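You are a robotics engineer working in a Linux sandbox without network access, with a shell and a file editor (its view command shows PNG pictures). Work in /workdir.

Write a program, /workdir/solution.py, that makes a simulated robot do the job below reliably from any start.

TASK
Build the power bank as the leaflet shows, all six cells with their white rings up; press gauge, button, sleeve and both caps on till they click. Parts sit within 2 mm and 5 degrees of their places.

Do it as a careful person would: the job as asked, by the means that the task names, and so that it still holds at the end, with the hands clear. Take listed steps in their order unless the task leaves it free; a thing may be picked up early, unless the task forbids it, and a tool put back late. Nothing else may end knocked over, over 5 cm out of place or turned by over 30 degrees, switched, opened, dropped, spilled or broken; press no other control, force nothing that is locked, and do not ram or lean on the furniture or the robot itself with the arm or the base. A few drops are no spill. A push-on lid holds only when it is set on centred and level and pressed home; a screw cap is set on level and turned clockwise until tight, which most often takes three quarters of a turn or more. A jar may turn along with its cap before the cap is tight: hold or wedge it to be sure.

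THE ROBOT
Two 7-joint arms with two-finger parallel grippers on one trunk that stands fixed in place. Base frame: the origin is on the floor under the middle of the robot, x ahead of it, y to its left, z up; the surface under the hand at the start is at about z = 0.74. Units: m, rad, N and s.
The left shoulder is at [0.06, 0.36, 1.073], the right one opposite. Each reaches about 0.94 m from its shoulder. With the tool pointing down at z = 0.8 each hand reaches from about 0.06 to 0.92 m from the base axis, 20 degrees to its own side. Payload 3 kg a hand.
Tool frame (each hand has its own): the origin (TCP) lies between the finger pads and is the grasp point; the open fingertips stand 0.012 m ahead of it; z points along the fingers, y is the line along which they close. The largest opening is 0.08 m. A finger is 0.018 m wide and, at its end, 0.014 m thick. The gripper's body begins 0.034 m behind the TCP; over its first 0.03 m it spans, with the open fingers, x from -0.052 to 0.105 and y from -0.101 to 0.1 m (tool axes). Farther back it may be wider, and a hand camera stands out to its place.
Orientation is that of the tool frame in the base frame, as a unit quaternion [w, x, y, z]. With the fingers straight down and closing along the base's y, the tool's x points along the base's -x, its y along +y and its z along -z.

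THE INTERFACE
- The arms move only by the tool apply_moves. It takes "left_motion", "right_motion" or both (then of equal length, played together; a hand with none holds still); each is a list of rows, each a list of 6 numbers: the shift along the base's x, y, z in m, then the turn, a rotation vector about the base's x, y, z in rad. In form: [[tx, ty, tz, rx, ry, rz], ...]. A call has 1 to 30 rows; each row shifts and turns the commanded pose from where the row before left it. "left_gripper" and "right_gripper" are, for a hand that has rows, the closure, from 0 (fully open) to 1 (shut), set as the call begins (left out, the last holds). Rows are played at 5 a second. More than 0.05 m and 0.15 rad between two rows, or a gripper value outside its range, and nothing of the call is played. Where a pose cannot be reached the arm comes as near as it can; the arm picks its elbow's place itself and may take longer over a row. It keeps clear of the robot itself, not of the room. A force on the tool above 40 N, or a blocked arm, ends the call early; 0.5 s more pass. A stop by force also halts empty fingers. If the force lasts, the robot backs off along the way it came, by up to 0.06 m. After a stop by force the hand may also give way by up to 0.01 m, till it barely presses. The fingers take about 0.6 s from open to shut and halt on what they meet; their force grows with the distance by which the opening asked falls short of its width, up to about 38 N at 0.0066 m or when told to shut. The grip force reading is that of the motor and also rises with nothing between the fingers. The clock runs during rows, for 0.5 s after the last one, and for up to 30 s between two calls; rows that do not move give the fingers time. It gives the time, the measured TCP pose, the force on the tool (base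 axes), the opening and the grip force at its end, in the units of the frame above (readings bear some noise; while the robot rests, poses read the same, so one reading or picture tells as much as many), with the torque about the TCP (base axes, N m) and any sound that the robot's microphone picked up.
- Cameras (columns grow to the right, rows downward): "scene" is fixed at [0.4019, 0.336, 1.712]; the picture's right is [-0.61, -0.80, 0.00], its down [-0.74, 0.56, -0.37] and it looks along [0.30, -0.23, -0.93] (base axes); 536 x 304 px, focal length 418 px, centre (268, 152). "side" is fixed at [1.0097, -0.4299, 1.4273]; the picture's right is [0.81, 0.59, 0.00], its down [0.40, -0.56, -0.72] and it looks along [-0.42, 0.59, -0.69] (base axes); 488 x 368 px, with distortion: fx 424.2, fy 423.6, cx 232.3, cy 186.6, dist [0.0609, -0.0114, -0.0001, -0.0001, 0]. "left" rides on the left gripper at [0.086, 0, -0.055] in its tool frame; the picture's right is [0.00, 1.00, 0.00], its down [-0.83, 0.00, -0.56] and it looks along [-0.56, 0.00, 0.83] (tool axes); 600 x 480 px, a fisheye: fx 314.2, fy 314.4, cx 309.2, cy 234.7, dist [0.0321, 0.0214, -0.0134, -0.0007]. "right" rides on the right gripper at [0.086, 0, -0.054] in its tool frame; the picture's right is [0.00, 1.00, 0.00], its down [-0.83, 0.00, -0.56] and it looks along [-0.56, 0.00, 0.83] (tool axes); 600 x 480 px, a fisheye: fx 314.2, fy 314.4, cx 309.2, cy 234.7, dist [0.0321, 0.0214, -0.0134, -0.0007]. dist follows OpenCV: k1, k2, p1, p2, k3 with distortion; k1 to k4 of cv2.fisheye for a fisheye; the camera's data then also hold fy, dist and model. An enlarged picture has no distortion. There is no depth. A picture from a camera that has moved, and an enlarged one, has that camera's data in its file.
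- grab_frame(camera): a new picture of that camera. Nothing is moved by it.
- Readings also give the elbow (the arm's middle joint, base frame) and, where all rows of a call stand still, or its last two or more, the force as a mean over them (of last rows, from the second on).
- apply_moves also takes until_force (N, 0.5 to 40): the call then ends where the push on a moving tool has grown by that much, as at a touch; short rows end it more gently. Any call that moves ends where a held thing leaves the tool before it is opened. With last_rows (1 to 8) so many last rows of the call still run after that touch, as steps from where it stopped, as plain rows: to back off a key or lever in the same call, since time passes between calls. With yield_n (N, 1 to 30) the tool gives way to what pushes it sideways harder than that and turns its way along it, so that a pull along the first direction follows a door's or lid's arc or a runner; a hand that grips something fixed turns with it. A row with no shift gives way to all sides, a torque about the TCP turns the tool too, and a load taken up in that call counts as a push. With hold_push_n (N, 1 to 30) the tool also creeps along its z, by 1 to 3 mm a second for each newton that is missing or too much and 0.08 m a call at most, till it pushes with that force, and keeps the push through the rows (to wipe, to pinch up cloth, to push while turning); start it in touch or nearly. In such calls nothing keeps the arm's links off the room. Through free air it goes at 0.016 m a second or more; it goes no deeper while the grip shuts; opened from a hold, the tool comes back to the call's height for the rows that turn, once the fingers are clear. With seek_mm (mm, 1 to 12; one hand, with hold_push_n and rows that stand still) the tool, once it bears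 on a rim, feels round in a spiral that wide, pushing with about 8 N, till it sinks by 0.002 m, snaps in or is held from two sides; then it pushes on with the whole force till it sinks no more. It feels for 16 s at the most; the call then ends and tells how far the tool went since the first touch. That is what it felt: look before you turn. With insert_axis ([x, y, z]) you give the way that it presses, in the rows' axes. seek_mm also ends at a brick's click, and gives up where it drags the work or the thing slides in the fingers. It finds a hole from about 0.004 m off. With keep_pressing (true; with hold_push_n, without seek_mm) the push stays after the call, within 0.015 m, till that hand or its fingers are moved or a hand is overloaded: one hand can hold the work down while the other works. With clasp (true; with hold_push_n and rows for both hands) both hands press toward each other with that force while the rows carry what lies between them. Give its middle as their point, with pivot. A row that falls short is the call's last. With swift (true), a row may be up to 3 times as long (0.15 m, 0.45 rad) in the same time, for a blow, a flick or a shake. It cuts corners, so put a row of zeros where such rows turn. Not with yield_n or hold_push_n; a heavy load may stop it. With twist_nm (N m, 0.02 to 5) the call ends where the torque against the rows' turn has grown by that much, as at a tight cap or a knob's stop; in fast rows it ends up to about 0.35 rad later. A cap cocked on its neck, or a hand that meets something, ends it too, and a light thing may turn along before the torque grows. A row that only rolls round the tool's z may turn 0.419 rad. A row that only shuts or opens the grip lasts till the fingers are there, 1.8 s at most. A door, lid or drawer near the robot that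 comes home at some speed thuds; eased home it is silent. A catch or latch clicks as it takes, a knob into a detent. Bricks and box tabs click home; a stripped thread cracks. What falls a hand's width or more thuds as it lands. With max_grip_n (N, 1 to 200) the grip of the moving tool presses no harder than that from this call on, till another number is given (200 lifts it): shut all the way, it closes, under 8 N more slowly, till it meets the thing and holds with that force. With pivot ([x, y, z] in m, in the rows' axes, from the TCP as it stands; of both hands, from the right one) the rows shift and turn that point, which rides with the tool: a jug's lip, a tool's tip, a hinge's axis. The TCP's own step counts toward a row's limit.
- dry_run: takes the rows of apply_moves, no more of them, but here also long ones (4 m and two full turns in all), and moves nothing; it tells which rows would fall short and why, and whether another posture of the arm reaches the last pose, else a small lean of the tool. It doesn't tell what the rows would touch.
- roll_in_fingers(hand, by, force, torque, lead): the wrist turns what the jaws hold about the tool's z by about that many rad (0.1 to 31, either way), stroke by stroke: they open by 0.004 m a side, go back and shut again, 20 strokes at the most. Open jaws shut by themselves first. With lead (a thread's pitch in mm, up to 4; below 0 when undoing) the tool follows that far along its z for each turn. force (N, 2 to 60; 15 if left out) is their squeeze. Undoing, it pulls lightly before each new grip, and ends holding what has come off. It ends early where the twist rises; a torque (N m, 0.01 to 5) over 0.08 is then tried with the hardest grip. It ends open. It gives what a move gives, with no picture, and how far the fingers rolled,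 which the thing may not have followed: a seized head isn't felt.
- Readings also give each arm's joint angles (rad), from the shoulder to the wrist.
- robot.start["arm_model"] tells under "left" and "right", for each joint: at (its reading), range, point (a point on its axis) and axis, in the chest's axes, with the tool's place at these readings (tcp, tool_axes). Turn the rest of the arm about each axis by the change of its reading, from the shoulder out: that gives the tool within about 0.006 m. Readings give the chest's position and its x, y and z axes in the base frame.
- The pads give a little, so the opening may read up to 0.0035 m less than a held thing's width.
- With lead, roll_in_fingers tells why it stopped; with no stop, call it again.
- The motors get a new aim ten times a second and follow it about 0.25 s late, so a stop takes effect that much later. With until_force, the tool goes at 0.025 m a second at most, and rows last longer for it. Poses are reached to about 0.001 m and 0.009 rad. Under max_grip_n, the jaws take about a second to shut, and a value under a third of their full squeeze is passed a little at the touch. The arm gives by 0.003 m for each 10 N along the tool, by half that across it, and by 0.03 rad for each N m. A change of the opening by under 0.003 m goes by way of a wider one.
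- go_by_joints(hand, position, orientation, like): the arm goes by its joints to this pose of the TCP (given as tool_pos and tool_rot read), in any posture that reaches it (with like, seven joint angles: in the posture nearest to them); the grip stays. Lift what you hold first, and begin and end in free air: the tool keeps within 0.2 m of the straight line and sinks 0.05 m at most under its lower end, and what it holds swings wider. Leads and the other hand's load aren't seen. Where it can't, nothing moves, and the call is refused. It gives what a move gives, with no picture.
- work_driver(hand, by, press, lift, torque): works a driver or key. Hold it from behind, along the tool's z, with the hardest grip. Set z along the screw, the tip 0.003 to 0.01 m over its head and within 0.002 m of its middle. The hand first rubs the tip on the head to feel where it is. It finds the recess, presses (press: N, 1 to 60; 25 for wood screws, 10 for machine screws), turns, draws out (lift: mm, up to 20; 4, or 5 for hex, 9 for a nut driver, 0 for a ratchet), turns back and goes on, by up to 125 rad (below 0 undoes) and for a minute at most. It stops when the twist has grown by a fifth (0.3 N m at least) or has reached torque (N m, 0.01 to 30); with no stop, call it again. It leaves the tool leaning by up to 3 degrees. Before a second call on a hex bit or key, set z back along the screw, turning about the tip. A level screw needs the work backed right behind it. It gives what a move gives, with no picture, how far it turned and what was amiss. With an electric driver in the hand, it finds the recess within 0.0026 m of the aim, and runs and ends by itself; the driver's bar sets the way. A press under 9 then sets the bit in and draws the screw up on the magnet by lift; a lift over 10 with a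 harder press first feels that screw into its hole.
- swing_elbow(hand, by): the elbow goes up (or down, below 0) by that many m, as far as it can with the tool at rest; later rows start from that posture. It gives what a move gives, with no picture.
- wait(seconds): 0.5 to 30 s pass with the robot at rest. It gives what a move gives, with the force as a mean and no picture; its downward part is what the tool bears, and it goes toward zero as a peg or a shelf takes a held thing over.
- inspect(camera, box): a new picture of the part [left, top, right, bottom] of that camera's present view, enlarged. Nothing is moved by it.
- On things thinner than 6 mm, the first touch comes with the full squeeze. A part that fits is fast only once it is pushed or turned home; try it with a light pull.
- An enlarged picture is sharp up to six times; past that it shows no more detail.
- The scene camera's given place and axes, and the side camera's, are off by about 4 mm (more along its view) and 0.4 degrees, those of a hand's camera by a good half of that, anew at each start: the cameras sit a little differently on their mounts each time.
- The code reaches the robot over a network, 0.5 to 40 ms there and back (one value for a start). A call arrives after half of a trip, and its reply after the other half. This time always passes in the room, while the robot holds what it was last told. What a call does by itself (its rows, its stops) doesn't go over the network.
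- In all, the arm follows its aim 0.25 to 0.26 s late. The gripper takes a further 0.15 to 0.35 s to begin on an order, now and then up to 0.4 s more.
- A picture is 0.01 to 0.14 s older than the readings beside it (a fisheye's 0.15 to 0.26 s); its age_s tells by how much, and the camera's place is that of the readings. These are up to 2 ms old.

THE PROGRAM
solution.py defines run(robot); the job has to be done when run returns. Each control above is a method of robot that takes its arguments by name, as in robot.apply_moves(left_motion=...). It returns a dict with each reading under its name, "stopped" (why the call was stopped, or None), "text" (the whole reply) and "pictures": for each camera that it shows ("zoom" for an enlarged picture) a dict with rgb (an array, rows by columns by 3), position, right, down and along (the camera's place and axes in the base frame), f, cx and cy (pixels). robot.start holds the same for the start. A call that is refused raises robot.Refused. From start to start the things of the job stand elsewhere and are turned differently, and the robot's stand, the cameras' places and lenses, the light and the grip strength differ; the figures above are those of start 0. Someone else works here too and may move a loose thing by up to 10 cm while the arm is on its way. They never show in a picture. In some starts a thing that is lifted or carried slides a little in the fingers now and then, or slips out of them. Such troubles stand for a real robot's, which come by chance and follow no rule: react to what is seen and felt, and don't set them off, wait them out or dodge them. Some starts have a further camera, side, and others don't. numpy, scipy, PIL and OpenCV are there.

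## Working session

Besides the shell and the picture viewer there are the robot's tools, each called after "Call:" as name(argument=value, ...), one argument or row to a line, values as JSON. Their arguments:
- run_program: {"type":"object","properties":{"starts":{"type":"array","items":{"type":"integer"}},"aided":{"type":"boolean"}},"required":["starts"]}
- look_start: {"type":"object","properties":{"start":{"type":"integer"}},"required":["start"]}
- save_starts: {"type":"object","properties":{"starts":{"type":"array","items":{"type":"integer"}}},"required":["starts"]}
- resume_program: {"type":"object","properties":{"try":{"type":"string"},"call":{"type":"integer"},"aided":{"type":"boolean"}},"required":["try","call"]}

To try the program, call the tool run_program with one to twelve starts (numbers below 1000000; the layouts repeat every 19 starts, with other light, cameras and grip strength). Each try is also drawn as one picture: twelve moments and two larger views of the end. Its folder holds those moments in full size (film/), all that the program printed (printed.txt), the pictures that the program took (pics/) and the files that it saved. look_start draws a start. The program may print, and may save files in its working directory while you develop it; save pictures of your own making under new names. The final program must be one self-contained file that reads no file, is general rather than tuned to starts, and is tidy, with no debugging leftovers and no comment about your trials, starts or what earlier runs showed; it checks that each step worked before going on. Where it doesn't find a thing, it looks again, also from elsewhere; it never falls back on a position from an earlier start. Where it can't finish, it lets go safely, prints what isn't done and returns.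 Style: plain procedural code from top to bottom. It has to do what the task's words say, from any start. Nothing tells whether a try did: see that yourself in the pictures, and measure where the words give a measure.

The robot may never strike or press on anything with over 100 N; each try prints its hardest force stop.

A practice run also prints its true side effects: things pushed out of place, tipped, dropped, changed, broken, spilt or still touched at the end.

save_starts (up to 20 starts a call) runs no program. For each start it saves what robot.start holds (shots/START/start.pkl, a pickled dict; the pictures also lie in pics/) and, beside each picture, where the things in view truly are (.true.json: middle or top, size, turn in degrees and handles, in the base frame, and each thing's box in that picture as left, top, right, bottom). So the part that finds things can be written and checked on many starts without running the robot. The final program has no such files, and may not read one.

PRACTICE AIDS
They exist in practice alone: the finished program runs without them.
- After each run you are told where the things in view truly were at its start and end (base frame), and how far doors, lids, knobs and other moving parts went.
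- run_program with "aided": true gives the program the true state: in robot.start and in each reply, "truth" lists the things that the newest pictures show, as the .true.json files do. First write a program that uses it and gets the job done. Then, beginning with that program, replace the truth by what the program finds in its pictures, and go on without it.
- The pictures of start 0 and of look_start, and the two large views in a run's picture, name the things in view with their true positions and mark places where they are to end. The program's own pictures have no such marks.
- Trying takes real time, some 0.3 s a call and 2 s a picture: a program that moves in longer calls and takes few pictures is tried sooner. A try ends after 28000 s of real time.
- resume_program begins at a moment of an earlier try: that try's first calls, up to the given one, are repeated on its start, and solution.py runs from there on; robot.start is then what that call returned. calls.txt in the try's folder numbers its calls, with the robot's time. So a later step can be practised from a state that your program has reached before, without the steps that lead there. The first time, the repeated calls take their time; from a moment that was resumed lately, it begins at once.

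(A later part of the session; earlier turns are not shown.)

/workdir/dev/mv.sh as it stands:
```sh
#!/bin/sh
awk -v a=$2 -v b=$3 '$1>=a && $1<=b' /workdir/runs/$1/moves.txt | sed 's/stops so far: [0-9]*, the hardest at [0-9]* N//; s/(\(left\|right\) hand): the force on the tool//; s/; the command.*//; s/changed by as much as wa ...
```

```bash
cd /workdir && cat src/p3*
```

```text
# ---------------------------------------------------------------- the arms

SHOULDER = {"left": np.array([0.06, 0.36, 1.073]), "right": np.array([0.06, -0.36, 1.073])}
SIDE = {"left": 1.0, "right": -1.0}
HOME = {hand: pose([0.40, SIDE[hand] * 0.45, 1.02], DOWN) for hand in HANDS}
UPPER_ARM, FOREARM, WRIST_OFFSET, WRIST_RADIUS = 0.3266, 0.3928, 0.088, 0.06
EASY_POSTURE = [0.0, -0.57, -0.2, 2.75, -0.15, 0.95, -0.15]
STILL = [0.0] * 6


def other(hand):
    return "right" if hand == "left" else "left"


def reading(hand, name):
    return np.array(STATE["reply"][f"{hand}_{name}"])


def tool(hand):
    w, x, y, z = reading(hand, "tool_rot")
    return pose(reading(hand, "tool_pos"), Rotation.from_quat([x, y, z, w]).as_matrix())


def arm_shape(hand, frames):
    """For tool poses: the place of the flange, that of the wrist, and the direction of the forearm."""
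    along = frames[..., :3, 2]
    wrist = flange = frames[..., :3, 3] - 0.207 * along
    for _ in range(5):
        span = wrist - SHOULDER[hand]
        distance, out = norm(span), unit(span)
        cosine = (FOREARM ** 2 + distance ** 2 - UPPER_ARM ** 2) / (2 * FOREARM * distance)
        dip = (np.arccos(np.clip(cosine, -1, 1)) + 0.2116)[..., None]
        forearm = out * np.cos(dip) - unit(UP - out * out[..., 2:]) * np.sin(dip)
        wrist = flange - WRIST_OFFSET * unit(forearm - along * np.sum(forearm * along, -1, keepdims=True))
    return flange, wrist, forearm


def strain(hand, frames):
    """How hard tool poses are for an arm: under 1 where it is at ease, infinite where they are out of its reach."""
    flange, wrist, forearm = arm_shape(hand, frames)
    along, ahead, across = frames[..., :3, 2], -frames[..., :3, 0], flange - wrist
    roll = wrapped(0.785 - SIDE[hand] * np.arctan2(np.sum(np.cross(across, ahead) * along, -1), np.sum(across * ahead, -1)))
    distance, bend = norm(wrist - SHOULDER[hand]), np.sum(forearm * along, -1)
    effort = 1.5 * (np.abs(roll) > 2.62) + (bend > 0.97) + (distance > 0.714) + 15 * np.maximum(distance - 0.66, 0)
    return np.where((distance < 0.719) & (distance > 0.3), effort, np.inf)


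def wrist_points(hand, frames):
    """For tool poses: where the middles of the wrist and of the forearm's end may be, whichever way the wrist bends."""
    flange, wrist, forearm = arm_shape(hand, frames)
    along, out = frames[..., :3, 2], unit((flange - SHOULDER[hand]) * [1, 1, 0])
    across = out - (along - UP) * np.sum(out * along, -1, keepdims=True) / (1 - along[..., 2:])
    return np.stack([flange, wrist, wrist - 0.1 * forearm, flange - WRIST_OFFSET * across], -2)


def tool_angles(hand, frame):
    """The tool's lean from straight down, and its yaw counted the way the last joint has to turn."""
    lean = swing(-UP, frame[:3, 2])
    level = turn(-lean) @ frame[:3, :3] @ DOWN
    out = frame[:3, 3] - SHOULDER[hand]
    middle = np.arctan2(out[1], out[0]) - SIDE[hand] * 0.785
    return lean, middle + wrapped(np.arctan2(level[1, 0], level[0, 0]) - middle)


def between(hand, start, goal, stride=0.04, twist=0.14):
    """Tool poses that lead from one pose to another, the last one included."""
    (lean0, yaw0), (lean1, yaw1) = tool_angles(hand, start), tool_angles(hand, goal)
    shift = goal[:3, 3] - start[:3, 3]
    count = int(np.ceil(max(norm(shift) / stride, (abs(yaw1 - yaw0) + norm(lean1 - lean0)) / twist, 1)))
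    return [pose(start[:3, 3] + part * shift,
                 turn(lean0 + part * (lean1 - lean0)) @ yawed(yaw0 + part * (yaw1 - yaw0)) @ DOWN)
            for part in np.arange(1, count + 1) / count]


def rows_through(start, frames):
    rows = []
    for frame in frames:
        rows.append(np.r_[frame[:3, 3] - start[:3, 3], rotvec(frame[:3, :3] @ start[:3, :3].T)])
        start = frame
    return rows


def note(reply):
    """Keeps the readings of a reply, and counts how often joints have snapped together and popped apart."""
    sounds = " ".join(line for line in reply["text"].splitlines() if "heard" in line)
    STATE["snaps"] += sounds.count("snap")
    STATE["pops"] += sounds.count("pop")
    if "left_tool_pos" in reply:
        STATE["reply"] = reply
    return reply


def reaches(hand, goals):
    """Whether the arm can go through these poses from where it is."""
    frames = [STATE["aim"][hand]]
    for goal in goals:
        frames += between(hand, frames[-1], goal, 0.2, 0.7)
    rows = [row.tolist() for row in rows_through(frames[0], frames[1:])][:30]
    return "fall short" not in STATE["robot"].dry_run(**{f"{hand}_motion": rows})["text"]


def send(hand, rows, opening=None, **options):
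    """Plays rows, and keeps track of the pose that the arm was last told to take and of what it holds."""
    if opening is not None:
        options[f"{hand}_gripper"] = float(np.clip(1 - opening / 0.08, 0, 1))
    options[f"{hand}_motion"] = [[float(value) for value in row] for row in rows]
    reply = note(STATE["robot"].apply_moves(**options))
    now, aims = tool(hand), [STATE["aim"][hand]]
    for row in np.repeat(np.array(rows) / 10, 10, 0):
        aims.append(pose(aims[-1][:3, 3] + row[:3], turn(row[3:]) @ aims[-1][:3, :3]))
    aim = min(aims[::-1], key=lambda each: norm(each[:3, 3] - now[:3, 3])) if reply["stopped"] else aims[-1]
    shift, twist = now[:3, 3] - aim[:3, 3], rotvec(now[:3, :3] @ aim[:3, :3].T)
    weight = 1.0 if norm(shift) > 2.5 * MM or norm(twist) > 0.03 else 0.25
    if not reply["stopped"] and norm(reading(hand, "contact_force")) > 6:
        weight = 0.0
    STATE["aim"][hand] = pose(aim[:3, 3] + weight * shift, turn(weight * twist) @ aim[:3, :3])
    held = STATE["held"]
    if held and held["hand"] == hand:
        held["thing"]["pose"] = now @ held["grip"]
        if reading(hand, "finger_gap") < max(held["width"] - 6 * MM, held["width"] / 4):
            STATE.update(held=None, unsure=True)
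            raise Trouble(f"the {held['thing']['name']} is not between the fingers")
    return reply["stopped"]


def play(hand, rows, opening=None, **options):
    """Plays any number of rows, up to a stop, and tells what stopped them."""
    for first in range(0, len(rows), 30):
        stopped = send(hand, rows[first:first + 30], opening if first == 0 else None, **options)
        if stopped:
            return stopped
    return None


def is_at(hand, goal, distance=3 * MM, angle=0.03):
    miss = inverse(goal) @ tool(hand)
    return norm(miss[:3, 3]) < distance and norm(rotvec(miss[:3, :3])) < angle


def move(hand, legs, stride=0.04, opening=None, **options):
    """Goes through the legs, each a list of poses, with a pause after each, and checks that the tool got to the end."""
    for _ in range(3):
        rows, frames = [], [STATE["aim"][hand]]
        for leg in legs:
            frames = frames[-1:]
            for goal in leg:
                frames += between(hand, frames[-1], goal, stride)
            rows += rows_through(frames[0], frames[1:]) + [STILL]
        stopped = play(hand, rows + [STILL], opening, **options)
        if stopped:
            STATE["unsure"] = True
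            raise Trouble(f"the {hand} arm was stopped: {stopped}")
        if is_at(hand, frames[-1]):
            return
        if not is_at(hand, frames[-1], 0.03, 0.2):
            break
        legs, opening = [frames[-1:]], None
    raise Trouble(f"the {hand} arm fell short")


def settle(hand, goal, across, height):
    """Brings the tool within these distances of a pose close by, in small steps."""
    for _ in range(14):
        now = tool(hand)
        shift, twist = goal[:3, 3] - now[:3, 3], rotvec(goal[:3, :3] @ now[:3, :3].T)
        if np.abs(shift[:2]).max() < across and abs(shift[2]) < height and abs(twist[2]) < across / 0.04:
            break
        send(hand, [0.6 * np.r_[shift, twist], STILL])


def lower(hand, depth, force, stride=0.8 * MM):
    """Goes down by that much at the most, till the push has grown by that force; tells whether it has."""
    count = int(np.ceil(max(depth, 0.1 * MM) / stride))
    return bool(play(hand, [[0, 0, -max(depth, 0) / count, 0, 0, 0]] * count + [STILL] * 2, until_force=force))


def bear_down(hand, limit, floor=0.0):
    """Pushes down in small steps, giving way sideways, till a snap, that force or that height of the tool."""
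    snaps = STATE["snaps"]
    for _ in range(30):
        force = reading(hand, "contact_force")
        if STATE["snaps"] > snaps or force[2] > limit or tool(hand)[2, 3] < floor:
            return
        send(hand, [[*(0.1 * MM * force[:2]), -0.6 * MM, 0, 0, 0], STILL])


def winding(hand):
    """How far the arm has wound itself round about its upper arm or its forearm."""
    return np.abs(reading(hand, "joint angles")[[0, 2, 4]]).max()


def unwind(hand):
    """Brings an arm to its waiting place in an easy posture."""
    note(STATE["robot"].go_by_joints(hand=hand, position=HOME[hand][:3, 3].tolist(), orientation=[0, 0, 1, 0],
                                     like=EASY_POSTURE))
    STATE["aim"][hand] = tool(hand)


# ---------------------------------------------------------------- the cameras

def camera_frame(picture):
    axes = np.array([picture["right"], picture["down"], picture["along"]]).T
    return pose(picture["position"], Rotation.from_matrix(axes).as_matrix())


def lens_pixels(hand, frame, points):
    """Where points lie in the whole picture of a hand camera with the tool at that pose."""
    lens = STATE["lens"][hand]
    local = into(frame @ STATE["mount"][hand], points)
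    radius = np.maximum(norm(local[:, :2]), 1e-9)
    angle = np.arctan2(radius, local[:, 2])
    if lens.get("model") == "fisheye":
        spread = angle * (1 + sum(k * angle ** (2 * i + 2) for i, k in enumerate(lens["dist"])))
    else:
        spread = np.tan(np.minimum(angle, 1.4))
    return [lens["cx"], lens["cy"]] + lens["f"] * local[:, :2] * (spread / radius)[:, None]


def shoot(hand, points):
    """An enlarged picture of the region of these points."""
    pixels = lens_pixels(hand, tool(hand), points)
    size = STATE["lens"][hand]["rgb"].shape[1::-1]
    low, high = pixels.min(0), pixels.max(0)
    grow = np.maximum(100 - (high - low), 0) / 2
    low, high = np.maximum(low - grow, 0), np.minimum(high + grow, size)
    if (high - low).min() < 30:
        raise Trouble(f"the {hand} camera doesn't see the place")
    box = [int(value) for value in np.r_[low, high]]
    picture = note(STATE["robot"].inspect(camera=hand, box=box))["pictures"]["zoom"]
    return {"rgb": picture["rgb"], "f": picture["f"], "centre": np.array([picture["cx"], picture["cy"]]),
            "hand": hand, "gap": float(reading(hand, "finger_gap")),
            "tool": camera_frame(picture) @ inverse(STATE["given_mount"][hand])}


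def look(hand, things, margin=6 * MM):
    return shoot(hand, np.vstack([corners(thing) + margin * unit(corners(thing) - middle(thing)) for thing in things]))


def begin(robot):
    STATE.clear()
    STATE.update(robot=robot, reply=robot.start, aim={}, lens={}, mount={}, given_mount={}, white={}, snaps=0, pops=0,
                 surveys=0, things=[], stack=[], held=None, hand="left", unsure=True, mistakes=[], failures=[])
    for hand in HANDS:
        picture = robot.start["pictures"].get(hand) or robot.grab_frame(camera=hand)["pictures"][hand]
        STATE["aim"][hand] = tool(hand)
        STATE["lens"][hand] = picture
        STATE["mount"][hand] = STATE["given_mount"][hand] = inverse(tool(hand)) @ camera_frame(picture)
```

```bash
cd /workdir && cat src/p6*; cat dev/trace.py; cat dev/hooks.py; cat build.sh; cat dev/opt.py
```

```text
# ---------------------------------------------------------------- planning how to take a thing and where to put it

def sides(width, length, height):
    return [(0, y, height, 90, width) for y in (0, -18, 18)] + [(0, 0, height, 0, length)]


# Where each part can be pinched: the point, the yaw of the fingers (0: closing along its y), and its width there.
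PINCHES = {
    "foot": sides(48, 69, 7), "green": sides(44, 65, 1), "grey": sides(44, 65, 6), "red": sides(44, 65, 5),
    "yellow": sides(43, 64, 1), "top cap": sides(52.2, 73.2, 5), "sleeve": sides(52.3, 73.3, 72) + [(0, 0, 40, 90, 52.3)],
    "cell": [(0, 0, height, 0, 18.3) for height in (10, 32, 55)],
    "blue": [(0, 23, 8, 90, 15.4), (0, 23, 8, 0, 8), (0, 0, 1, 90, 43)],
    "gauge": [(0, 0, 5, 90, 26), (0, 0, 5, 0, 12)],
    "button": [(0, 0, 5, 0, 10)],
    "dust cap": [(0, 0, 13, 90, 12), (0, 0, 13, 0, 4), (0, 0, 8, 90, 19), (0, 0, 8, 0, 12)],
}
# The tilts (degrees) at which a part can be let go: from those up to 45 it falls upright, at the others it lies.
RELEASES = {"cell": (0, 90), "sleeve": (0, 15, 90), "gauge": (0, 15, 30, 90, 118), "button": (0, 15, 28, 90, 118),
            "dust cap": (0, 7, 62, 90, 117)}
HALF_TURN = pose(rotation=yawed(np.pi))
PAD_POINTS = grid(np.arange(-8.25, 9, 1.5), [0], np.arange(-3.75, 12, 1.5)) * MM
TIGHT, ROOMY, PASSING = 3 * MM, 6 * MM, 13 * MM


def is_round(thing):
    return KINDS[thing["name"]][1] == 0


def loose_things():
    return [thing for thing in without(STATE["things"], *STATE["stack"]) if thing["name"] not in SQUARELY]


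def upright_grip(x, y, tips, yaw, width, cost=0.0):
    """A grip from above: the tool's pose in the part's frame, with the fingertips at that height."""
    frame = pose(np.array([x, y, tips + 12]) * MM, yawed(np.radians(yaw)) @ DOWN)
    return {"tool": frame, "centre": frame[:3, 3], "width": width * MM, "cost": cost}


@lru_cache(maxsize=None)
def pinches_of(name):
    """All grips at a part's pinches, leaning or not, that get enough of it between the pads, grouped by their direction."""
    shape, groups = SHAPES[name], []
    points = some(shape["cloud"], 400)
    offsets = grid(np.arange(-8, 9, 2), [0], np.arange(-14, -3, 0.75)) * MM
    for *centre, yaw, width in PINCHES[name]:
        for lean in np.arange(48) * np.pi / 24:
            rotation = yawed(np.radians(yaw)) @ turn([0, lean, 0]) @ DOWN
            places = np.array(centre) * MM + offsets @ rotation.T
            pads = places[:, None] + (PAD_POINTS + [0, (width / 2 - 0.6) * MM, 0]) @ rotation.T
            area = 2.25 * np.sum(stuff(shape, pads) > 0, 1)
            room = box_distance(gripper_boxes((width + 2) * MM), (points - places[:, None]) @ rotation).min(1)
            costs = 1.4 - np.sqrt(np.minimum(area / 150, 1)) + 20 * np.abs(offsets[:, 0]) + (width > 62) + norm(np.array(centre[:2])) / 60
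            fine = (area > 8) & (room > 0.4 * MM)
            groups.append((np.array(centre) * MM, width * MM, rotation, places[fine], offsets[fine, 0], costs[fine]))
    return groups


def leaning_grips(thing, upward):
    """Grips that keep the fingers off the table, both as the thing lies and with that direction of it up.

    For each direction these are the best grip, the best that clears a tray's edge, and those set off to either side.
    """
    ups, grips = np.array([thing["pose"][2, :3], upward]), []
    floors = (thing["shape"]["cloud"] @ ups.T).min(0)
    for centre, width, rotation, places, offsets, costs in pinches_of(thing["name"]):
        if (ups @ rotation[:, 2]).max() < -0.17 and len(places):
            tips = grid([-9, 9], np.array([-1, 1]) * (width / MM / 2 + 17), [12]) * MM @ rotation.T
            clearance = ((places[:, None] + tips) @ ups.T - floors).min(1)
            costs = costs - np.minimum(clearance.min(1) / (6 * MM), 0.4)
            choices = [(clearance.min(1) > 0.45 * MM) & (clearance[:, 0] > rise) & side
                       for rise in (0, 5.6 * MM) for side in (True, offsets < -3 * MM, offsets > 3 * MM)]
            grips += [{"tool": pose(places[best], rotation), "centre": centre, "width": width, "cost": costs[best]}
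                      for best in {np.argmin(costs + 9 * ~choice) for choice in choices if choice.any()}]
    return grips


def opening_for(width, margin):
    return min(0.08, width + 2 * margin)


@lru_cache(maxsize=200)
def gripper_points(width, margin):
    """Points on the gripper, open for that width, and on the way that its fingers close; each with the room it needs."""
    boxes, points = gripper_boxes(opening_for(width, margin)), []
    boxes[:3, 0, 1] = width / 2
    for number, (low, high) in enumerate(boxes):
        box = grid(*[np.linspace(a, b, int((b - a) / (5 * MM if number < 2 else 14 * MM)) + 2) for a, b in zip(low, high)])
        box = box[((box == low) | (box == high)).any(1)]
        room = np.full((len(box), 1), 0.35 * MM if number == 0 else 1.2 * margin)
        points += [np.c_[box, room], np.c_[box * [1, -1, 1], room]]
    return np.vstack(points)


def headroom(heights, frames, points):
    """For each tool pose, how far the points stay over the heights, beyond the room that they need."""
    if len(frames) > 400:
        return np.r_[headroom(heights, frames[:400], points), headroom(heights, frames[400:], points)]
    placed = frames[:, :3].astype(np.float32) @ np.r_[points[:, :3].T, np.ones((1, len(points)))].astype(np.float32)
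    return (placed[:, 2] - points[:, 3] - heights_at(heights, placed.swapaxes(1, 2))).min(1)


def wrist_room(hand, frames, maps):
    points = wrist_points(hand, frames)
    return (points[..., 2] - WRIST_RADIUS - heights_at(maps["wrist"], points)).min(1)


def tray_corners():
    return np.vstack([corners(thing) for thing in STATE["things"] if "tray" in thing["name"]])


def obstacles(things):
    """Maps of the heights over which the fingers, with either margin, and the wrist have to stay."""
    heights = ground(things)
    maps = {margin: widened(heights, spread) for margin, spread in ((TIGHT, TIGHT / 2), (ROOMY, ROOMY), (PASSING, PASSING))}
    heights[:ground_cells(tray_corners() - 0.07)[:, 0].min()] = 0
    return maps | dict(wrist=cv2.dilate(heights, np.ones((round(2 * WRIST_RADIUS / GROUND_PITCH) + 1,) * 2)))


def pose_costs(hand, frames, width, maps):
    """How awkward each tool pose is, infinite where it is out of reach or the gripper would hit something.

    Also gives the margin by which the fingers may open there.
    """
    costs = np.maximum(strain(hand, frames), strain(hand, frames + pose([0, 0, 0.07]) - np.eye(4)))
    fine, margins = np.isfinite(costs) & (wrist_room(hand, frames, maps) > 0), np.zeros(len(frames))
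    sight = np.c_[np.linspace([25, 0, -3], [86, 0, -70], 8) * MM, np.zeros(8)]
    for margin, extra in ((TIGHT, sight[:0]), (ROOMY, sight)):
        for points in (gripper_points(width, margin)[::23], np.vstack([gripper_points(width, margin), extra])):
            fine[fine] = headroom(maps[margin], frames[fine], points) > 0
        margins[fine] = margin
    outward = unit((frames[:, :3, 3] - SHOULDER[hand]) * [1, 1, 0])
    costs += 3 * (1 + frames[:, 2, 2]) + (margins < ROOMY) + 0.1 * np.sum(frames[:, :3, 0] * outward, 1)
    for failed_hand, failed, weight in STATE["failures"]:
        alike = (norm(frames[:, :3, 3] - failed[:3, 3]) < 0.02) & (np.sum(frames[:, :3, :3] * failed[:3, :3], (1, 2)) > 2.8)
        costs += weight * alike * (hand == failed_hand)
    return np.where(margins > 0, costs, np.inf), margins


def picks(thing, grips, maps, twists=(0,)):
    """The ways to take a thing with one of the grips, the best first.

    The fingers may come down turned against a standing thing: by one of the twists, or by any angle if it is round.
    """
    standing, found = abs(thing["pose"][2, 2]) > 0.95, []
    angles = np.array([0] if not standing else np.arange(24) * np.pi / 12 if is_round(thing) else twists)
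    askew, turns = (angles != 0) & (not is_round(thing)), np.array([pose(rotation=yawed(angle)) for angle in angles])
    for width in {grip["width"] for grip in grips}:
        group = [dict(grip, tool=grip["tool"] @ flip) for grip in grips if grip["width"] == width for flip in (np.eye(4), HALF_TURN)]
        axes = [pose(grip["centre"] * (not is_round(thing))) for grip in group]
        spins = np.array([axis @ turns @ inverse(axis) for axis in axes])
        frames = thing["pose"] @ spins @ np.array([grip["tool"] for grip in group])[:, None]
        for hand in HANDS:
            costs, margins = [each.reshape(len(group), -1) for each in pose_costs(hand, frames.reshape(-1, 4, 4), width, maps)]
            costs[:, askew] += np.where((margins[:, askew] == ROOMY) & (width < 0.06), 1.5, np.inf)
            found += [{"thing": thing, "hand": hand, "grip": grip, "spin": spins[row, best], "margin": margins[row, best],
                       "cost": costs[row, best] + grip["cost"] + 0.2 * (hand != STATE["hand"])}
                      for row, (grip, best) in enumerate(zip(group, costs.argmin(1))) if np.isfinite(costs[row, best])]
    return sorted(found, key=lambda pick: pick["cost"])


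def transfers(ways, goals, goal_costs, maps):
    """The ways to take a thing, each completed by those of the goals that it can be brought to, the best first."""
    plans = []
    for pick in ways:
        if len(plans) < 150 and len(goals):
            costs, margins = pose_costs(pick["hand"], goals @ pick["grip"]["tool"], pick["grip"]["width"], maps)
            costs += goal_costs + pick["cost"]
            plans += [dict(pick, goal=goals[best], put_margin=margins[best], cost=costs[best])
                      for best in np.argsort(costs)[:10] if np.isfinite(costs[best])]
    return sorted(plans, key=lambda plan: plan["cost"])


def member(name):
    return next(thing for thing in STATE["stack"] if thing["name"] == name)


def insertions(step, thing, things, base=None):
    """The ways to take a thing from where it lies straight to its seat."""
    if tilt_of(thing["pose"]) > 0.35 or "seats" not in step:
        return []
    base, others = base or member(step["base"]), without(things, thing)
    goals = base["pose"] @ step["seats"]
    if thing["name"] == "top cap":
        goals = goals[goals[:, :3, 1] @ member("blue")["pose"][:3, 1] > 0]
    plans = transfers(picks(thing, step["grips"], obstacles(others)), goals, 0, obstacles(without(others, *STATE["stack"])))
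    return [dict(plan, seat=inverse(base["pose"]) @ plan["goal"]) for plan in plans]


def distances_from(mask):
    return cv2.distanceTransform((~mask).astype(np.uint8), cv2.DIST_L2, 5) * GROUND_PITCH


def free_places(thing, upward, things, keep_from):
    """Poses, with that direction of the thing up, on free and flat places that both arms reach well; and their costs."""
    heights, lying = ground(without(things, thing)), resting(thing["name"], turn(swing(upward, UP)), 0)
    outline, highs = np.vstack([cloud(lying)[::3], corners(lying)]) * [1, 1, 0], widened(heights, 4.5 * MM)
    hull = cv2.convexHull(ground_cells(tray_corners())[:, ::-1].astype(np.int32))
    area = cv2.fillConvexPoly(np.zeros(GROUND_SIZE, np.uint8), hull, 1)
    free = distances_from((widened(heights, GROUND_PITCH) > heights + MM) | (heights > TABLE_Z + 6 * MM) | (area == 0))
    places = (grid(*map(np.arange, GROUND_SIZE)).reshape(*GROUND_SIZE, 2) + 0.5) * GROUND_PITCH + GROUND_LOW
    reach = np.maximum(*[norm(places - SHOULDER[hand][:2]) for hand in HANDS])
    costs = 12 * np.maximum(reach - 0.72, 0) + 15 * np.maximum(norm(outline).max() + 0.03 - free, 0) \
        + 10 * np.maximum(0.125 - distances_from(heights > TABLE_Z + 0.035), 0)
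    for point, distance in keep_from + [(place, 0.05) for name, place in STATE["mistakes"] if name == "place"]:
        costs += 60 * np.maximum(distance - norm(places - point[:2]), 0)
    costs[free < np.ptp(outline[:, :2], axis=0).min() / 2] = np.inf
    goals, goal_costs = [], []
    for number in range(24):
        cell = np.unravel_index(costs.argmin(), GROUND_SIZE)
        for yaw in (np.arange(12) + number % 2 / 2) * np.pi / 6 if np.isfinite(costs[cell]) and len(goals) < 100 else []:
            frame = pose([*places[cell], heights[cell]], yawed(yaw))
            if heights_at(highs, out_of(frame, outline)).max() < heights_at(heights, out_of(frame, outline)).min() + MM:
                goals.append(frame @ lying["pose"])
                goal_costs.append(costs[cell])
        costs[norm(places - places[cell]) < 0.03 + len(goals) * 0.4 * MM] = np.inf
    return np.array(goals), np.array(goal_costs)


def releases(thing):
    return RELEASES.get(thing["name"], (0, 15, 30, 45))[:None if tilt_of(thing["pose"]) > 0.15 else 1]


def stagings(thing, things, tilt, keep_from):
    """The ways to set a thing down on a free place with that tilt (degrees), the best first."""
    up, plans, maps = thing["pose"][2, :3], [], obstacles(without(things, thing))
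    for way in [unit(up * [1, 1, 0])] if up[2] > -0.94 or not tilt else np.vstack([np.eye(3)[:2], -np.eye(3)[:2]]):
        upward = np.sin(np.radians(tilt)) * way + np.cos(np.radians(tilt)) * UP
        ways = picks(thing, leaning_grips(thing, upward), maps, (0, -0.3, 0.3))
        plans += transfers(ways, *free_places(thing, upward, things, keep_from), maps) if ways else []
    return sorted(plans, key=lambda plan: plan["cost"])


def settled(thing, frame):
    """The thing as it comes to rest when it is let go in that pose."""
    thing = dict(thing, pose=frame)
    if tilt_of(frame) > 0.8:
        return thing
    return dict(thing, pose=pose([*middle(thing)[:2], cloud(thing)[:, 2].min()], yawed(yaw_of(frame))))


def distinct(plans, weight):
    """The first of these plans for each goal; a turn counts with that weight against a shift."""
    kept = []
    for plan in plans:
        if all(norm(((plan["goal"] - each["goal"]) * [weight, weight, weight, 1]).ravel()) > 0.03 for each in kept):
            kept.append(plan)
    return kept


def step_nearer(step, thing, things, tilts):
    """A transfer to a free place after which the thing can go to its seat, or at least lies nearer to upright."""
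    others, now = without(things, thing), np.degrees(tilt_of(thing["pose"]))
    keep_from = room_for_later_parts(things) if "next" in step else []
    for tilt in tilts:
        plans = distinct(stagings(thing, things, tilt, keep_from), 0.1)[:12]
        for plan in plans:
            later = settled(thing, plan["goal"])
            if tilt > 45:
                leads_on = tilt < now - 20 or step_nearer(step, later, others, [each for each in tilts if each < tilt - 20])
            elif "next" in step:
                leads_on = plan["cost"] < plans[0]["cost"] + 1.5 and any(
                    insertions(step["next"], each, others, later) for each in others if each["name"] == step["next"]["name"])
            else:
                leads_on = insertions(step, later, others)
            if leads_on:
                return plan
        if plans and tilt <= 45 and "next" in step:
            return plans[0]
    return None


def points_over(upper, lower):
    points = cloud(upper)
    over = (stuff(lower["shape"], into(lower["pose"], points[:, None] - np.arange(1, 60)[:, None] * 0.8 * MM * UP)) > 0).any(1)
    return np.sum(over & (points[:, 2] > heights_at(ground([lower]), points) - MM))


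def is_covered(thing, things):
    """Whether another loose thing lies on or over this one."""
    return any(points_over(each, thing) > max(12, points_over(thing, each))
               for each in without(things, thing, *STATE["stack"]) if each["name"] not in SQUARELY
               and norm(middle(each) - middle(thing)) < each["shape"]["radius"] + thing["shape"]["radius"])


def room_for_later_parts(things):
    """Places, each with a distance, from which the power bank has to keep for the hand to get at the later parts."""
    places = [(middle(thing), 0.09) for thing in things if thing["name"] not in (*SQUARELY, "foot", "green", "grey", "cell")]
    return places + [(out_of(thing["pose"], np.array([0, y, 0])), distance) for thing in things if thing["name"] == "yellow"
                     for y, distance in ((-0.075, 0.095), (-0.04, 0.1), (0, 0.115), (0.04, 0.1), (0.075, 0.095))]


def plan_among(step, targets, things):
    """The best next transfer of one of the targets, if these were all the things: to its seat, or else nearer to that."""
    targets = [thing for thing in targets if not is_covered(thing, things)]
    seatings = [plan for thing in targets for plan in insertions(step, thing, things)[:1]]
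    for thing in sorted(targets, key=lambda each: -tilt_of(each["pose"])):
        tilts = releases(thing) if not seatings else [0] if tilt_of(thing["pose"]) > 0.35 else []
        plan = step_nearer(step, thing, things, tilts)
        if plan:
            return plan
    return min(seatings, key=lambda plan: plan["cost"] - 0.5 * ("views" in plan["thing"]), default=None)


def clearing(step, targets):
    """A transfer of a thing that is in the way of the targets or of their seat, to where it no longer is; or None."""
    things, places = STATE["things"], np.array([middle(thing) for thing in targets + STATE["stack"][:1]])
    in_the_way = sorted(without(loose_things(), targets[0]),
                        key=lambda thing: norm(places - middle(thing)).min() - 2 * cloud(thing)[:, 2].max())[:6]
    if not plan_among(step, targets, without(things, *in_the_way)):
        return None
    for thing in in_the_way[::-1]:
        if len(in_the_way) > 1 and plan_among(step, targets, without(things, *without(in_the_way, thing))):
            in_the_way = without(in_the_way, thing)
    for thing in [each for each in in_the_way if not is_covered(each, things)]:
        keep_from = [(place, 0.11 + thing["shape"]["radius"]) for place in places]
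        for tilt in releases(thing):
            for plan in distinct(stagings(thing, things, tilt, keep_from), 0.01)[:4]:
                if plan_among(step, targets, without(things, *in_the_way) + [settled(thing, plan["goal"])]):
                    return plan
    return None


def next_transfer(step, targets):
    """The next transfer for a step: of one of the targets, or else of a thing that is in the way; or None."""
    for thing in loose_things():
        if is_round(thing) and abs(thing["pose"][2, 2]) <= 0.95:
            thing["pose"] = thing["pose"] @ pose(rotation=yawed(np.arctan2(thing["pose"][2, 1], thing["pose"][2, 0])))
        if thing["name"] == "sleeve" and thing["pose"][2, 2] < -0.5:
            thing["pose"] = turned_over(thing, (180, 0, 0))
    return plan_among(step, targets, STATE["things"]) or clearing(step, targets)


import sys, os, traceback
TR = dict(n=0, truth=[], views=[], depth=0, quiet=0, pics=0, t=0.0, t0=time.time(), lim=99, real=3300)
def log(*a):
    with open('log.txt', 'a') as f: print('%4d %6.1f' % (TR['n'], TR['t']), '  ' * TR['depth'] + ' '.join(str(x) for x in a), file=f)
def caller():
    f = sys._getframe(2); names = []
    while f and len(names) < 4:
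        n = f.f_code.co_name
        if n not in ('f', 'w', 'send', 'play', '<listcomp>', 'run', 'run0', 'build', '<module>', 'do_step') and f.f_globals is globals(): names.append(n)
        f = f.f_back
    return '<'.join(names)
class Spy:
    def __init__(s, r): s.r = r; s.start = r.start; s.Refused = r.Refused
    def __getattr__(s, n):
        def f(**k):
            try: r = getattr(s.r, n)(**k)
            except s.Refused as e:
                log('REFUSED', n, str(e)[:200]); raise
            TR['n'] += 1; TR['t'] = r.get('time', TR['t'])
            if r.get('truth'): TR['truth'] = r['truth']
            if n == 'dry_run':
                if 'fall short' in r['text']: log('DRY', r['text'].split('\n')[0][:260])
            elif n != 'inspect':
                h = k.get('hand') or ('left' if 'left_motion' in k else 'right'); w, x, y, z = r[h + '_tool_rot']
                T = pose(r[h + '_tool_pos'], Rotation.from_quat([x, y, z, w]).as_matrix()) @ pose(rotation=DOWN)
                extra = [l for l in r['text'].split('\n') if not l.startswith(('stops so far', 'left_', 'right_', 'time', 'chest', 'truth', 'left joints', 'right joints')) and l.strip()]
                with open('moves.txt', 'a') as o:
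                    print('%4d %6.1f' % (TR['n'], TR['t']), h[0], caller(), len(k.get(h + '_motion', [])), desc(T), 'F', np.array(r[h + '_contact_force']), 'gap %.1f/%.0f' % (r[h + '_finger_gap'] * 1e3, r[h + '_finger_force']), 'q%.1f' % np.abs(np.array(r[h + '_joint angles'])[[0, 2, 4]]).max(), ' | '.join(extra)[:160], file=o)
                for l in extra:
                    if 'heard' in l: log('##', l)
            return r
        return f
def near_truth(th):
    c = [w for w in true_things(TR['truth']) if w['name'] == th['name']]
    if not c: return ''
    w = min(c, key=lambda w: norm(middle(w) - middle(th)))
    return 'err %s yaw %.1f T%d' % (np.round((middle(th) - middle(w)) * 1e3, 1), np.degrees(wrapped(2 * (yaw_of(th['pose']) - yaw_of(w['pose']))) / 2), w['tilt'])
def dump_views(tag, things):
    for v in TR['views']:
        TR['pics'] += 1; name = 'v/%04d_%s' % (v['call'], tag.replace(' ', ''))
        cv2.imwrite(name + '.jpg', draw(v, v.get('drawn', things), ()) if 'img' not in v else v['img'], [cv2.IMWRITE_JPEG_QUALITY, 85])
        if KEEP: pickle.dump(dict(view={k: x for k, x in v.items() if k in ('rgb', 'f', 'centre', 'hand', 'gap', 'tool')}, mount=STATE['mount'], given=STATE['given_mount'], white=STATE['white'], poses=[(t['name'], t['pose']) for t in STATE['things']], before=v['before'], truth=v['truth']), open(name + '.pkl', 'wb'))
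    TR['views'] = []
KEEP = True
def wrap(name, after=None, quiet=False):
    g = globals()[name]
    def w(*a, **k):
        TR['quiet'] += quiet; TR['depth'] += 1; c0 = time.process_time(); r = None
        try:
            r = g(*a, **k); return r
        except Trouble as e:
            log('TROUBLE in', name, e); raise
        finally:
            TR['quiet'] -= quiet; TR['depth'] -= 1
            try:
                if after: after(r, time.process_time() - c0, *a, **k)
            except Exception: log(traceback.format_exc())
    globals()[name] = w
def a_shoot(r, dt, *a):
    if r is None: return
    r['call'] = TR['n']
    if not TR['quiet'] or TR.get('survey'):
        r['before'] = [(t['name'], t['pose']) for t in STATE['things']]; r['truth'] = TR['truth']; (TR['survey'] if TR['quiet'] else TR['views']).append(r)
def a_refine(r, dt, group, views, radii, others=(), slack=LOOSE, *a, **k):
    if TR['quiet'] or r is None: return
    nm = [n for n in ('LOOSE', 'NEAR', 'LEVEL', 'STEADY', 'ASKEW', 'IN_GRIP', 'SLID') if n in globals() and globals()[n] is slack]
    log('refine', '+'.join(t['name'] for t in group)[:30], [v.get('call') for v in views], nm[0] if nm else '', 's=%.2f n=%.0f' % (r, group[0].get('marks', 0)), desc(group[0]['pose']))
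    if group[0]['name'] != 'fingers':
        for v in views:
            v.setdefault('last', {}).update({t['name'] + (str(np.round(t['pose'][:2, 3] * 50)) if t['name'] == 'cell' else ''): dict(t) for t in group})
def a_plan(r, dt, step, targets):
    if not r: log('NO PLAN', step['name'], '%.1fs' % dt)
    else: log('PLAN', step['name'], ':', r['thing']['name'], r['hand'], 'seat' if 'seat' in r else 'stage', 'cost %.1f' % r['cost'], 'from', desc(r['thing']['pose']), 'to', desc(r['goal']), 'w %.0f' % (r['grip']['width'] * 1e3), 'm', r['margin'], 'tool', desc(grip_frame(r) @ pose(rotation=DOWN)), '%.1fs' % dt)
def flush(tag, things):
    for v in TR['views']: v['drawn'] = things
    dump_views(tag, things)
def a_thing(tag):
    def f(r, dt, *a):
        th = ([x['thing'] for x in a if isinstance(x, dict) and 'thing' in x] + [x for x in a if isinstance(x, dict) and 'shape' in x])[0]
        log(tag.upper(), th['name'], desc(th['pose']), near_truth(th), 'flat' if th.get('flat') else '', '' if r is None or tag == 'aim' else r, '%.1fs' % dt)
        for v in TR['views']: v['drawn'] = list(v.get('last', {}).values())
        dump_views(tag + '_' + th['name'], [])
    return f
def a_grip(r, dt, *a, **k):
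    h = STATE['held']
    if h: log('grip', desc(h['grip'] @ pose(rotation=DOWN)))
def a_survey(r, dt):
    log('SURVEY %.0fs' % dt, len(STATE['things']))
    for t in STATE['things']: log('   ', t['name'], desc(t['pose']), '%.2f' % t.get('score', 0))
    pickle.dump(dict(V=[{k: x for k, x in v.items() if k in ('rgb', 'f', 'centre', 'hand', 'gap', 'tool')} for v in TR['survey'][1:]], mount=STATE['mount'], given=STATE['given_mount'], truth=[t for v in TR['survey'][1:] for t in v['truth']], stack=[(t['name'], t['pose']) for t in STATE['stack']]), open('survey%d.pkl' % TR['n'], 'wb')) if KEEP and STATE['surveys'] > 1 else 0
    TR['survey'] = [0]
TR['survey'] = [0]
wrap('shoot', a_shoot); wrap('refine', a_refine); wrap('next_transfer', a_plan, True); wrap('survey', a_survey, True); wrap('check_grip', a_grip)
wrap('choose_pose', lambda r, dt, th, *a: log('choose', th['name'], desc(th['pose'])) if not TR['quiet'] else 0, True)
for _n in ('examine', 'take', 'aim', 'sits_right', 'insert'): wrap(_n, a_thing(_n))
for _n in ('feel_in', 'press_home', 'square_up', 'let_go', 'set_down', 'clear_hands', 'unwind', 'examine_anyhow', 'free_hand'):
    wrap(_n, lambda r, dt, *a, _n=_n: log(_n, 'done', r if r is not None else ''))
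def light(x):
    if isinstance(x, dict):
        for k in ('pyramid', 'flat', 'last', 'drawn'):
            if 'rgb' in x: x.pop(k, 0)
    return x
do_step0 = do_step
def do_step(step):
    if step.get('no', 0) >= TR['lim'] or time.time() - TR['t0'] > TR['real']: raise KeyboardInterrupt
    for t in STATE['things']:
        for v in t.get('views', []): light(v)
    S = {k: v for k, v in STATE.items() if k not in ('robot', 'reply', 'tried', 'lens')}
    shapes = [(t, t.pop('shape')) for t in {id(t): t for t in STATE['things'] + STATE['stack']}.values()]
    try: pickle.dump((S, step['no']), open('state%d.pkl' % TR['n'], 'wb'))
    finally:
        for t, s in shapes: t['shape'] = s
    log('==== STEP', step['no'], step['name'], 'real %.0f' % (time.time() - TR['t0']))
    return do_step0(step)
steps0 = leaflet_steps
def leaflet_steps():
    steps = steps0()
    for i, s in enumerate(steps): s['no'] = i
    return steps
def print(*a, **k):
    import builtins
    if 'file' in k: return builtins.print(*a, **k)
    log('>>', *a)
    if 'in place' not in str(a[0]): builtins.print(*a)
run0 = run
def run(robot):
    os.makedirs('v', exist_ok=True); robot = Spy(robot)
    try: run0(robot)
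    except KeyboardInterrupt: print('limit')
    except Exception:
        log(traceback.format_exc()); raise
    finally: log('END real %.0f' % (time.time() - TR['t0']))


import pickle, time
np.set_printoptions(suppress=True, precision=2, linewidth=200)
NAMES={'case foot':'foot','green contact board':'green','grey cell spacer':'grey','red cell spacer':'red','round cell':'cell','yellow contact board':'yellow','blue power board':'blue','charge gauge':'gauge','orange button':'button','case sleeve':'sleeve','top cap':'top cap'}
def true_things(truth):
    out=[]
    for t in truth:
        name=NAMES.get(t['name'],'dust cap' if 'dust' in t['name'] else None)
        if name is None: continue
        th=new_thing(name,pose((0,0,0),yawed(np.radians(t['yaw'])))); th['pose'][:3,3]=np.array(t['centre'])-th['shape']['middle']; th['tilt']=t['tilt']; out.append(th)
    return out
def draw(view,things,others=(),gamma=0.6):
    im=np.ascontiguousarray((255*(view['rgb'][:,:,::-1]/255.)**gamma).astype(np.uint8))
    for th in things:
        m=edge_marks(th,view,others)
        if len(m):
          for p in edge_lines(th['pose'],m,view)[1]: cv2.circle(im,(int(p[0]*16),int(p[1]*16)),10,(0,255,0) if th['name'] not in('green',) else (255,0,255),-1,cv2.LINE_AA,4)
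    return im
def desc(P):
    return '(%.2f %.2f %.2f) yaw %.2f tilt %.2f'%(*(P[:3,3]*1e3),np.degrees(yaw_of(P)),np.degrees(tilt_of(P)))
#!/bin/sh
cd /workdir; cat src/p*.py "$@" > solution.py; python3 -m py_compile solution.py
TR['lim']=99; KEEP=False
```

```bash
cd /workdir && cat dev/e9.py; python3 dev/e9.py 2>&1 | tail -20; ls runs | tail -40
```

```text
import glob,re,numpy as np
R=[]
for f in glob.glob('/workdir/runs/028_start*/moves.txt')+glob.glob('/workdir/runs/024_start*/moves.txt'):
    L=[]
    for l in open(f):
        m=re.match(r'\s*(\d+)\s+\S+ (\w) (\S*) ?(\d+) \((\S+) (\S+) (\S+)\) yaw (\S+) tilt (\S+) F \[(.*?)\] gap (\S+) q(\S+)',l)
        if m: L.append((m[3],np.array([float(m[k]) for k in (5,6,7)]),float(m[9]),float(m[12]),int(m[1])))
    for i,x in enumerate(L):
        if x[0]=='move<take' and L[i-1][0]=='move<travel<take' and x[2]<2:
            j=next((k for k in range(i+1,min(i+18,len(L))) if L[k][0]=='take'),None)
            if j: R.append((np.linalg.norm((L[i-1][1]-L[j-1][1])[:2]),np.linalg.norm((x[1]-L[j-1][1])[:2]),x[3],f[14:25],x[4],(L[i-1][1]-L[j-1][1])[:2].round(1),(x[1]-L[j-1][1])[:2].round(1)))
a=np.array([r[:2] for r in R]); print(len(a),np.percentile(a,[50,90,97,100],axis=0).round(1).T)
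for r in sorted(R,key=lambda r:-r[0])[:14]: print(np.round(r[:3],1),*r[3:])
print()
for r in sorted(R,key=lambda r:-r[1])[:8]: print(np.round(r[:3],1),*r[3:])
[3.3 0.9 2.3] 024_start40 918 [-2.  -2.6] [0.  0.9]
[3.3 0.9 0.2] 028_start50 166 [-1.5 -2.9] [0.3 0.9]
[3.1 2.3 0.1] 024_start46 134 [-2.9 -1.1] [ 2.  -1.2]
[3.  0.6 0.1] 024_start46 257 [-1.9 -2.3] [ 0.3 -0.5]
[3.  1.3 0.2] 028_start51 108 [ 2.2 -2. ] [ 1.2 -0.5]
[3.  0.8 0.7] 024_start46 92 [ 2.9 -0.6] [-0.3  0.7]
[2.9 1.9 0.3] 028_start56 142 [-0.5  2.9] [-0.7 -1.8]
[2.9 0.  0.9] 024_start46 574 [ 2.8 -0.6] [0. 0.]
[2.8 0.9 0.2] 028_start54 378 [1.3 2.5] [-0.6 -0.7]
[2.8 1.4 0.7] 028_start62 617 [0.1 2.8] [-1.3 -0.4]
[2.8 3.4 0.3] 028_start63 227 [ 2.  -1.9] [-1.3  3.1]

[2.1 3.9 0.2] 028_start52 393 [-0.7 -2. ] [-2.5 -3. ]
[2.8 3.4 0.3] 028_start63 227 [ 2.  -1.9] [-1.3  3.1]
[1.8 3.2 0. ] 028_start63 356 [ 1.4 -1.1] [ 2.3 -2.2]
[1.9 3.  0.3] 028_start62 220 [1.9 0.2] [-2.8  1.2]
[2.4 3.  0.3] 028_start63 161 [ 2.  -1.3] [-0.7  2.9]
[1.6 3.  1. ] 024_start49 756 [-0.1  1.6] [-1.4  2.6]
[2.3 3.  0.7] 028_start62 876 [-1.1 -2. ] [-1.4 -2.6]
[2.1 2.8 0.3] 028_start63 63 [2.1 0.4] [-2.8 -0.3]
026_start43
026_start47
026_start48
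026_start49
027_start40
027_start41
027_start45
027_start46
028_start50
028_start51
028_start52
028_start53
028_start54
028_start55
028_start56
028_start57
028_start59
028_start62
028_start63
028_start66
029_start40
029_start41
029_start43
029_start47
029_start48
029_start50
029_start53
029_start55
029_start56
029_start59
030_start40
030_start41
030_start43
030_start47
030_start48
030_start50
030_start55
030_start56
030_start57
030_start59
```

```bash
cd /workdir && W=150 dev/mv.sh 028_start52 388 399; echo; W=150 dev/mv.sh 028_start63 222 233; echo; W=150 dev/mv.sh 028_start62 215 224;  grep -n "^ *39[0-4]" runs/028_start52/calls.txt | cut -c1-200
```

```text
 391  580.5 l move<travel<take 6 (817.50 174.30 826.30) yaw -12.17 tilt 0.26 F [ 0.   0.1 -0.3] gap 30.2/0 q0.2 
 393  583.0 l move<take 9 (815.70 173.30 802.40) yaw -12.17 tilt 0.26 F [0.9 0.3 0.2] gap 30.2/0 q0.2 
 394  584.1 l move<take 3 (818.20 176.20 802.80) yaw -12.17 tilt 0.36 F [ 0.7  0.8 -0.3] gap 30.2/0 q0.2 
 395  585.0 l settle<take 2 (818.20 176.30 800.80) yaw -12.74 tilt 0.51 F [-0.5  1.2  0. ] gap 30.2/0 q0.2 
 396  587.0 l take 5 (818.20 176.30 800.80) yaw -12.74 tilt 0.51 F [-0.3 -0.1 -0.4] gap 17.5/29 q0.2 
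 397  588.5 l move<take 5 (819.00 177.00 811.70) yaw -12.74 tilt 0.51 F [ 0.6  0.6 -1.5] gap 17.5/29 q0.2 
 398  589.8 l move<travel<go_over<aim 3 (819.50 177.30 819.40) yaw -12.74 tilt 0.51 F [ 0.4 -0.2 -0.2] gap 17.5/29 q0.2 
 399  594.7 l move<travel<go_over<aim 22 (676.40 -74.60 890.10) yaw -134.35 tilt 0.47 F [-0.1  0.5 -1.3] gap 17.5/29 q0.4 

 225  320.0 l move<travel<take 7 (682.80 117.40 827.60) yaw -22.37 tilt 0.16 F [0.2 0.1 0.6] gap 30.5/0 q0.3 
 227  322.6 l move<take 9 (679.50 122.40 802.50) yaw -21.90 tilt 0.16 F [ 0.2  0.4 -0.1] gap 30.5/0 q0.3 
 228  323.8 l move<take 3 (680.60 118.80 803.30) yaw -21.90 tilt 0.34 F [-0.1  0.3 -0.7] gap 30.5/0 q0.3 
 229  324.7 l settle<take 2 (680.10 118.50 803.40) yaw -21.90 tilt 0.34 F [0.7 0.2 0. ] gap 30.5/0 q0.3 
 230  325.7 l settle<take 2 (681.00 119.10 800.60) yaw -21.90 tilt 0.41 F [-1.2  0.5 -1.3] gap 30.5/0 q0.3 
 231  326.6 l settle<take 2 (681.00 118.90 800.50) yaw -22.37 tilt 0.16 F [ 0.3 -0.1  0.3] gap 30.5/0 q0.3 
 232  327.6 l settle<take 2 (679.70 119.00 801.80) yaw -21.79 tilt 0.16 F [-1.1  0.4 -0.3] gap 30.5/0 q0.3 
 233  328.5 l settle<take 2 (682.00 119.20 800.60) yaw -21.79 tilt 0.46 F [-0.7  0.4 -0.3] gap 30.5/0 q0.3 

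 218  323.2 l move<travel<take 7 (756.10 349.40 776.60) yaw 39.01 tilt 0.26 F [ 1.2 -0.2  0.9] gap 75.4/0 q0.3 
 220  325.6 l move<take 7 (751.40 350.40 766.80) yaw 38.64 tilt 0.11 F [ 0.9 -0.3  0.4] gap 75.4/0 q0.3 
 221  326.5 l settle<take 2 (752.00 349.90 765.50) yaw 38.64 tilt 0.11 F [-0.7  0.1  0. ] gap 75.4/0 q0.3 
 222  327.4 l settle<take 2 (754.20 349.20 764.20) yaw 38.64 tilt 0.11 F [ 0.  -0.8  0. ] gap 75.4/0 q0.3 
 223  329.8 l take 5 (754.30 349.40 764.50) yaw 39.01 tilt 0.11 F [-0.2  0.2  0. ] gap 64.1/40 q0.3 
 224  331.3 l move<take 5 (753.70 348.80 776.70) yaw 39.01 tilt 0.11 F [ 0.7  0.5 -0.1] gap 64.1/40 q0.3 
390:390 578.7 s dry_run
391:391 580.5 s apply_moves
392:392 580.5 s inspect
393:393 583.0 s apply_moves
394:394 584.1 s apply_moves
```

```bash
cd /workdir && for d in runs/030_start4{0,3,7,8} runs/030_start5{0,5,6,7,9}; do echo $d; tail -4 $d/x.txt | cut -c1-130; done; for d in runs/029_start*; do echo $d; grep -c . $d/x.txt; done | paste - - | head -0
```

```text
runs/030_start40
 184 TAP 0 0 4.5 1.0/9 up (4.0, 82.0, 89.0) latched 1
 189 TAP 0 0 4.5 0.8/12 up (4.0, 82.0, 89.0) latched 1
 197   squeeze 90 55 grip*SNAP* open  (4, 82, 7) latched 2
 198 (4.0, 82.0, 89.0)
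runs/030_start43
 153 TAP 0 0 4.5 1.0/10 up (4.0, 82.0, 89.0) latched 1
 158 TAP 0 0 4.5 1.0/10 up (4.0, 82.0, 89.0) latched 1
 166   squeeze 90 55 grip*SNAP* open  (4, 82, 7) latched 2
 167 (4.0, 82.0, 89.0)
runs/030_start47
 155 TAP 0 0 4.5 1.1/9 up (4.0, 82.0, 89.0) latched 1
 160 TAP 0 0 4.5 1.2/7 up (4.0, 82.0, 89.0) latched 1
 168   squeeze 90 55 grip*SNAP* open  (4, 82, 7) latched 2
 169 (4.0, 82.0, 89.0)
runs/030_start48
 130 TAP 0 0 4.5 1.0/8 up (4.0, 82.0, 89.0) latched 1
 135 TAP 0 0 4.5 1.1/10 up (4.0, 82.0, 89.0) latched 1
 143   squeeze 90 55 grip*SNAP* open  (4, 82, 7) latched 2
 144 (4.0, 82.0, 89.0)
runs/030_start50
 126 TAP 0 0 4.5 1.0/12 up (4.0, 82.0, 89.0) latched 1
 131 TAP 0 0 4.5 1.0/10 up (4.0, 82.0, 89.0) latched 1
 139   squeeze 90 55 grip*SNAP* open  (4, 82, 7) latched 2
 140 (4.0, 82.0, 89.0)
runs/030_start55
 133 TAP 0 0 4.5 0.9/8 up (4.0, 82.0, 89.0) latched 1
 138 TAP 0 0 4.5 1.1/9 up (4.0, 82.0, 89.0) latched 1
 146   squeeze 90 55 grip*SNAP* open  (4, 82, 7) latched 2
 147 (4.0, 82.0, 89.0)
runs/030_start56
 153 TAP 0 0 4.5 1.0/10 up (4.0, 82.0, 89.0) latched 1
 158 TAP 0 0 4.5 1.1/9 up (4.0, 82.0, 89.0) latched 1
 166   squeeze 90 55 grip*SNAP* open  (4, 82, 7) latched 2
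 167 (4.0, 82.0, 89.0)
runs/030_start57
 185 TAP 0 0 4.5 1.0/9 up (4.0, 82.0, 89.0) latched 1
 190 TAP 0 0 4.5 1.0/10 up (4.0, 82.0, 89.0) latched 1
 198   squeeze 90 55 grip*SNAP* open  (4, 82, 7) latched 2
 199 (4.0, 82.0, 89.0)
runs/030_start59
 130 TAP 0 0 4.5 0.8/9 up (4.0, 82.0, 89.0) latched 1
 135 TAP 0 0 4.5 1.2/10 up (4.0, 82.0, 89.0) latched 1
 150   squeeze 90 55 grip push*SNAP* open  (4, 82, 7) latched 2
 151 (4.0, 82.0, 89.0)grep: runs/029_start53/x.txt: No such file or directory
```

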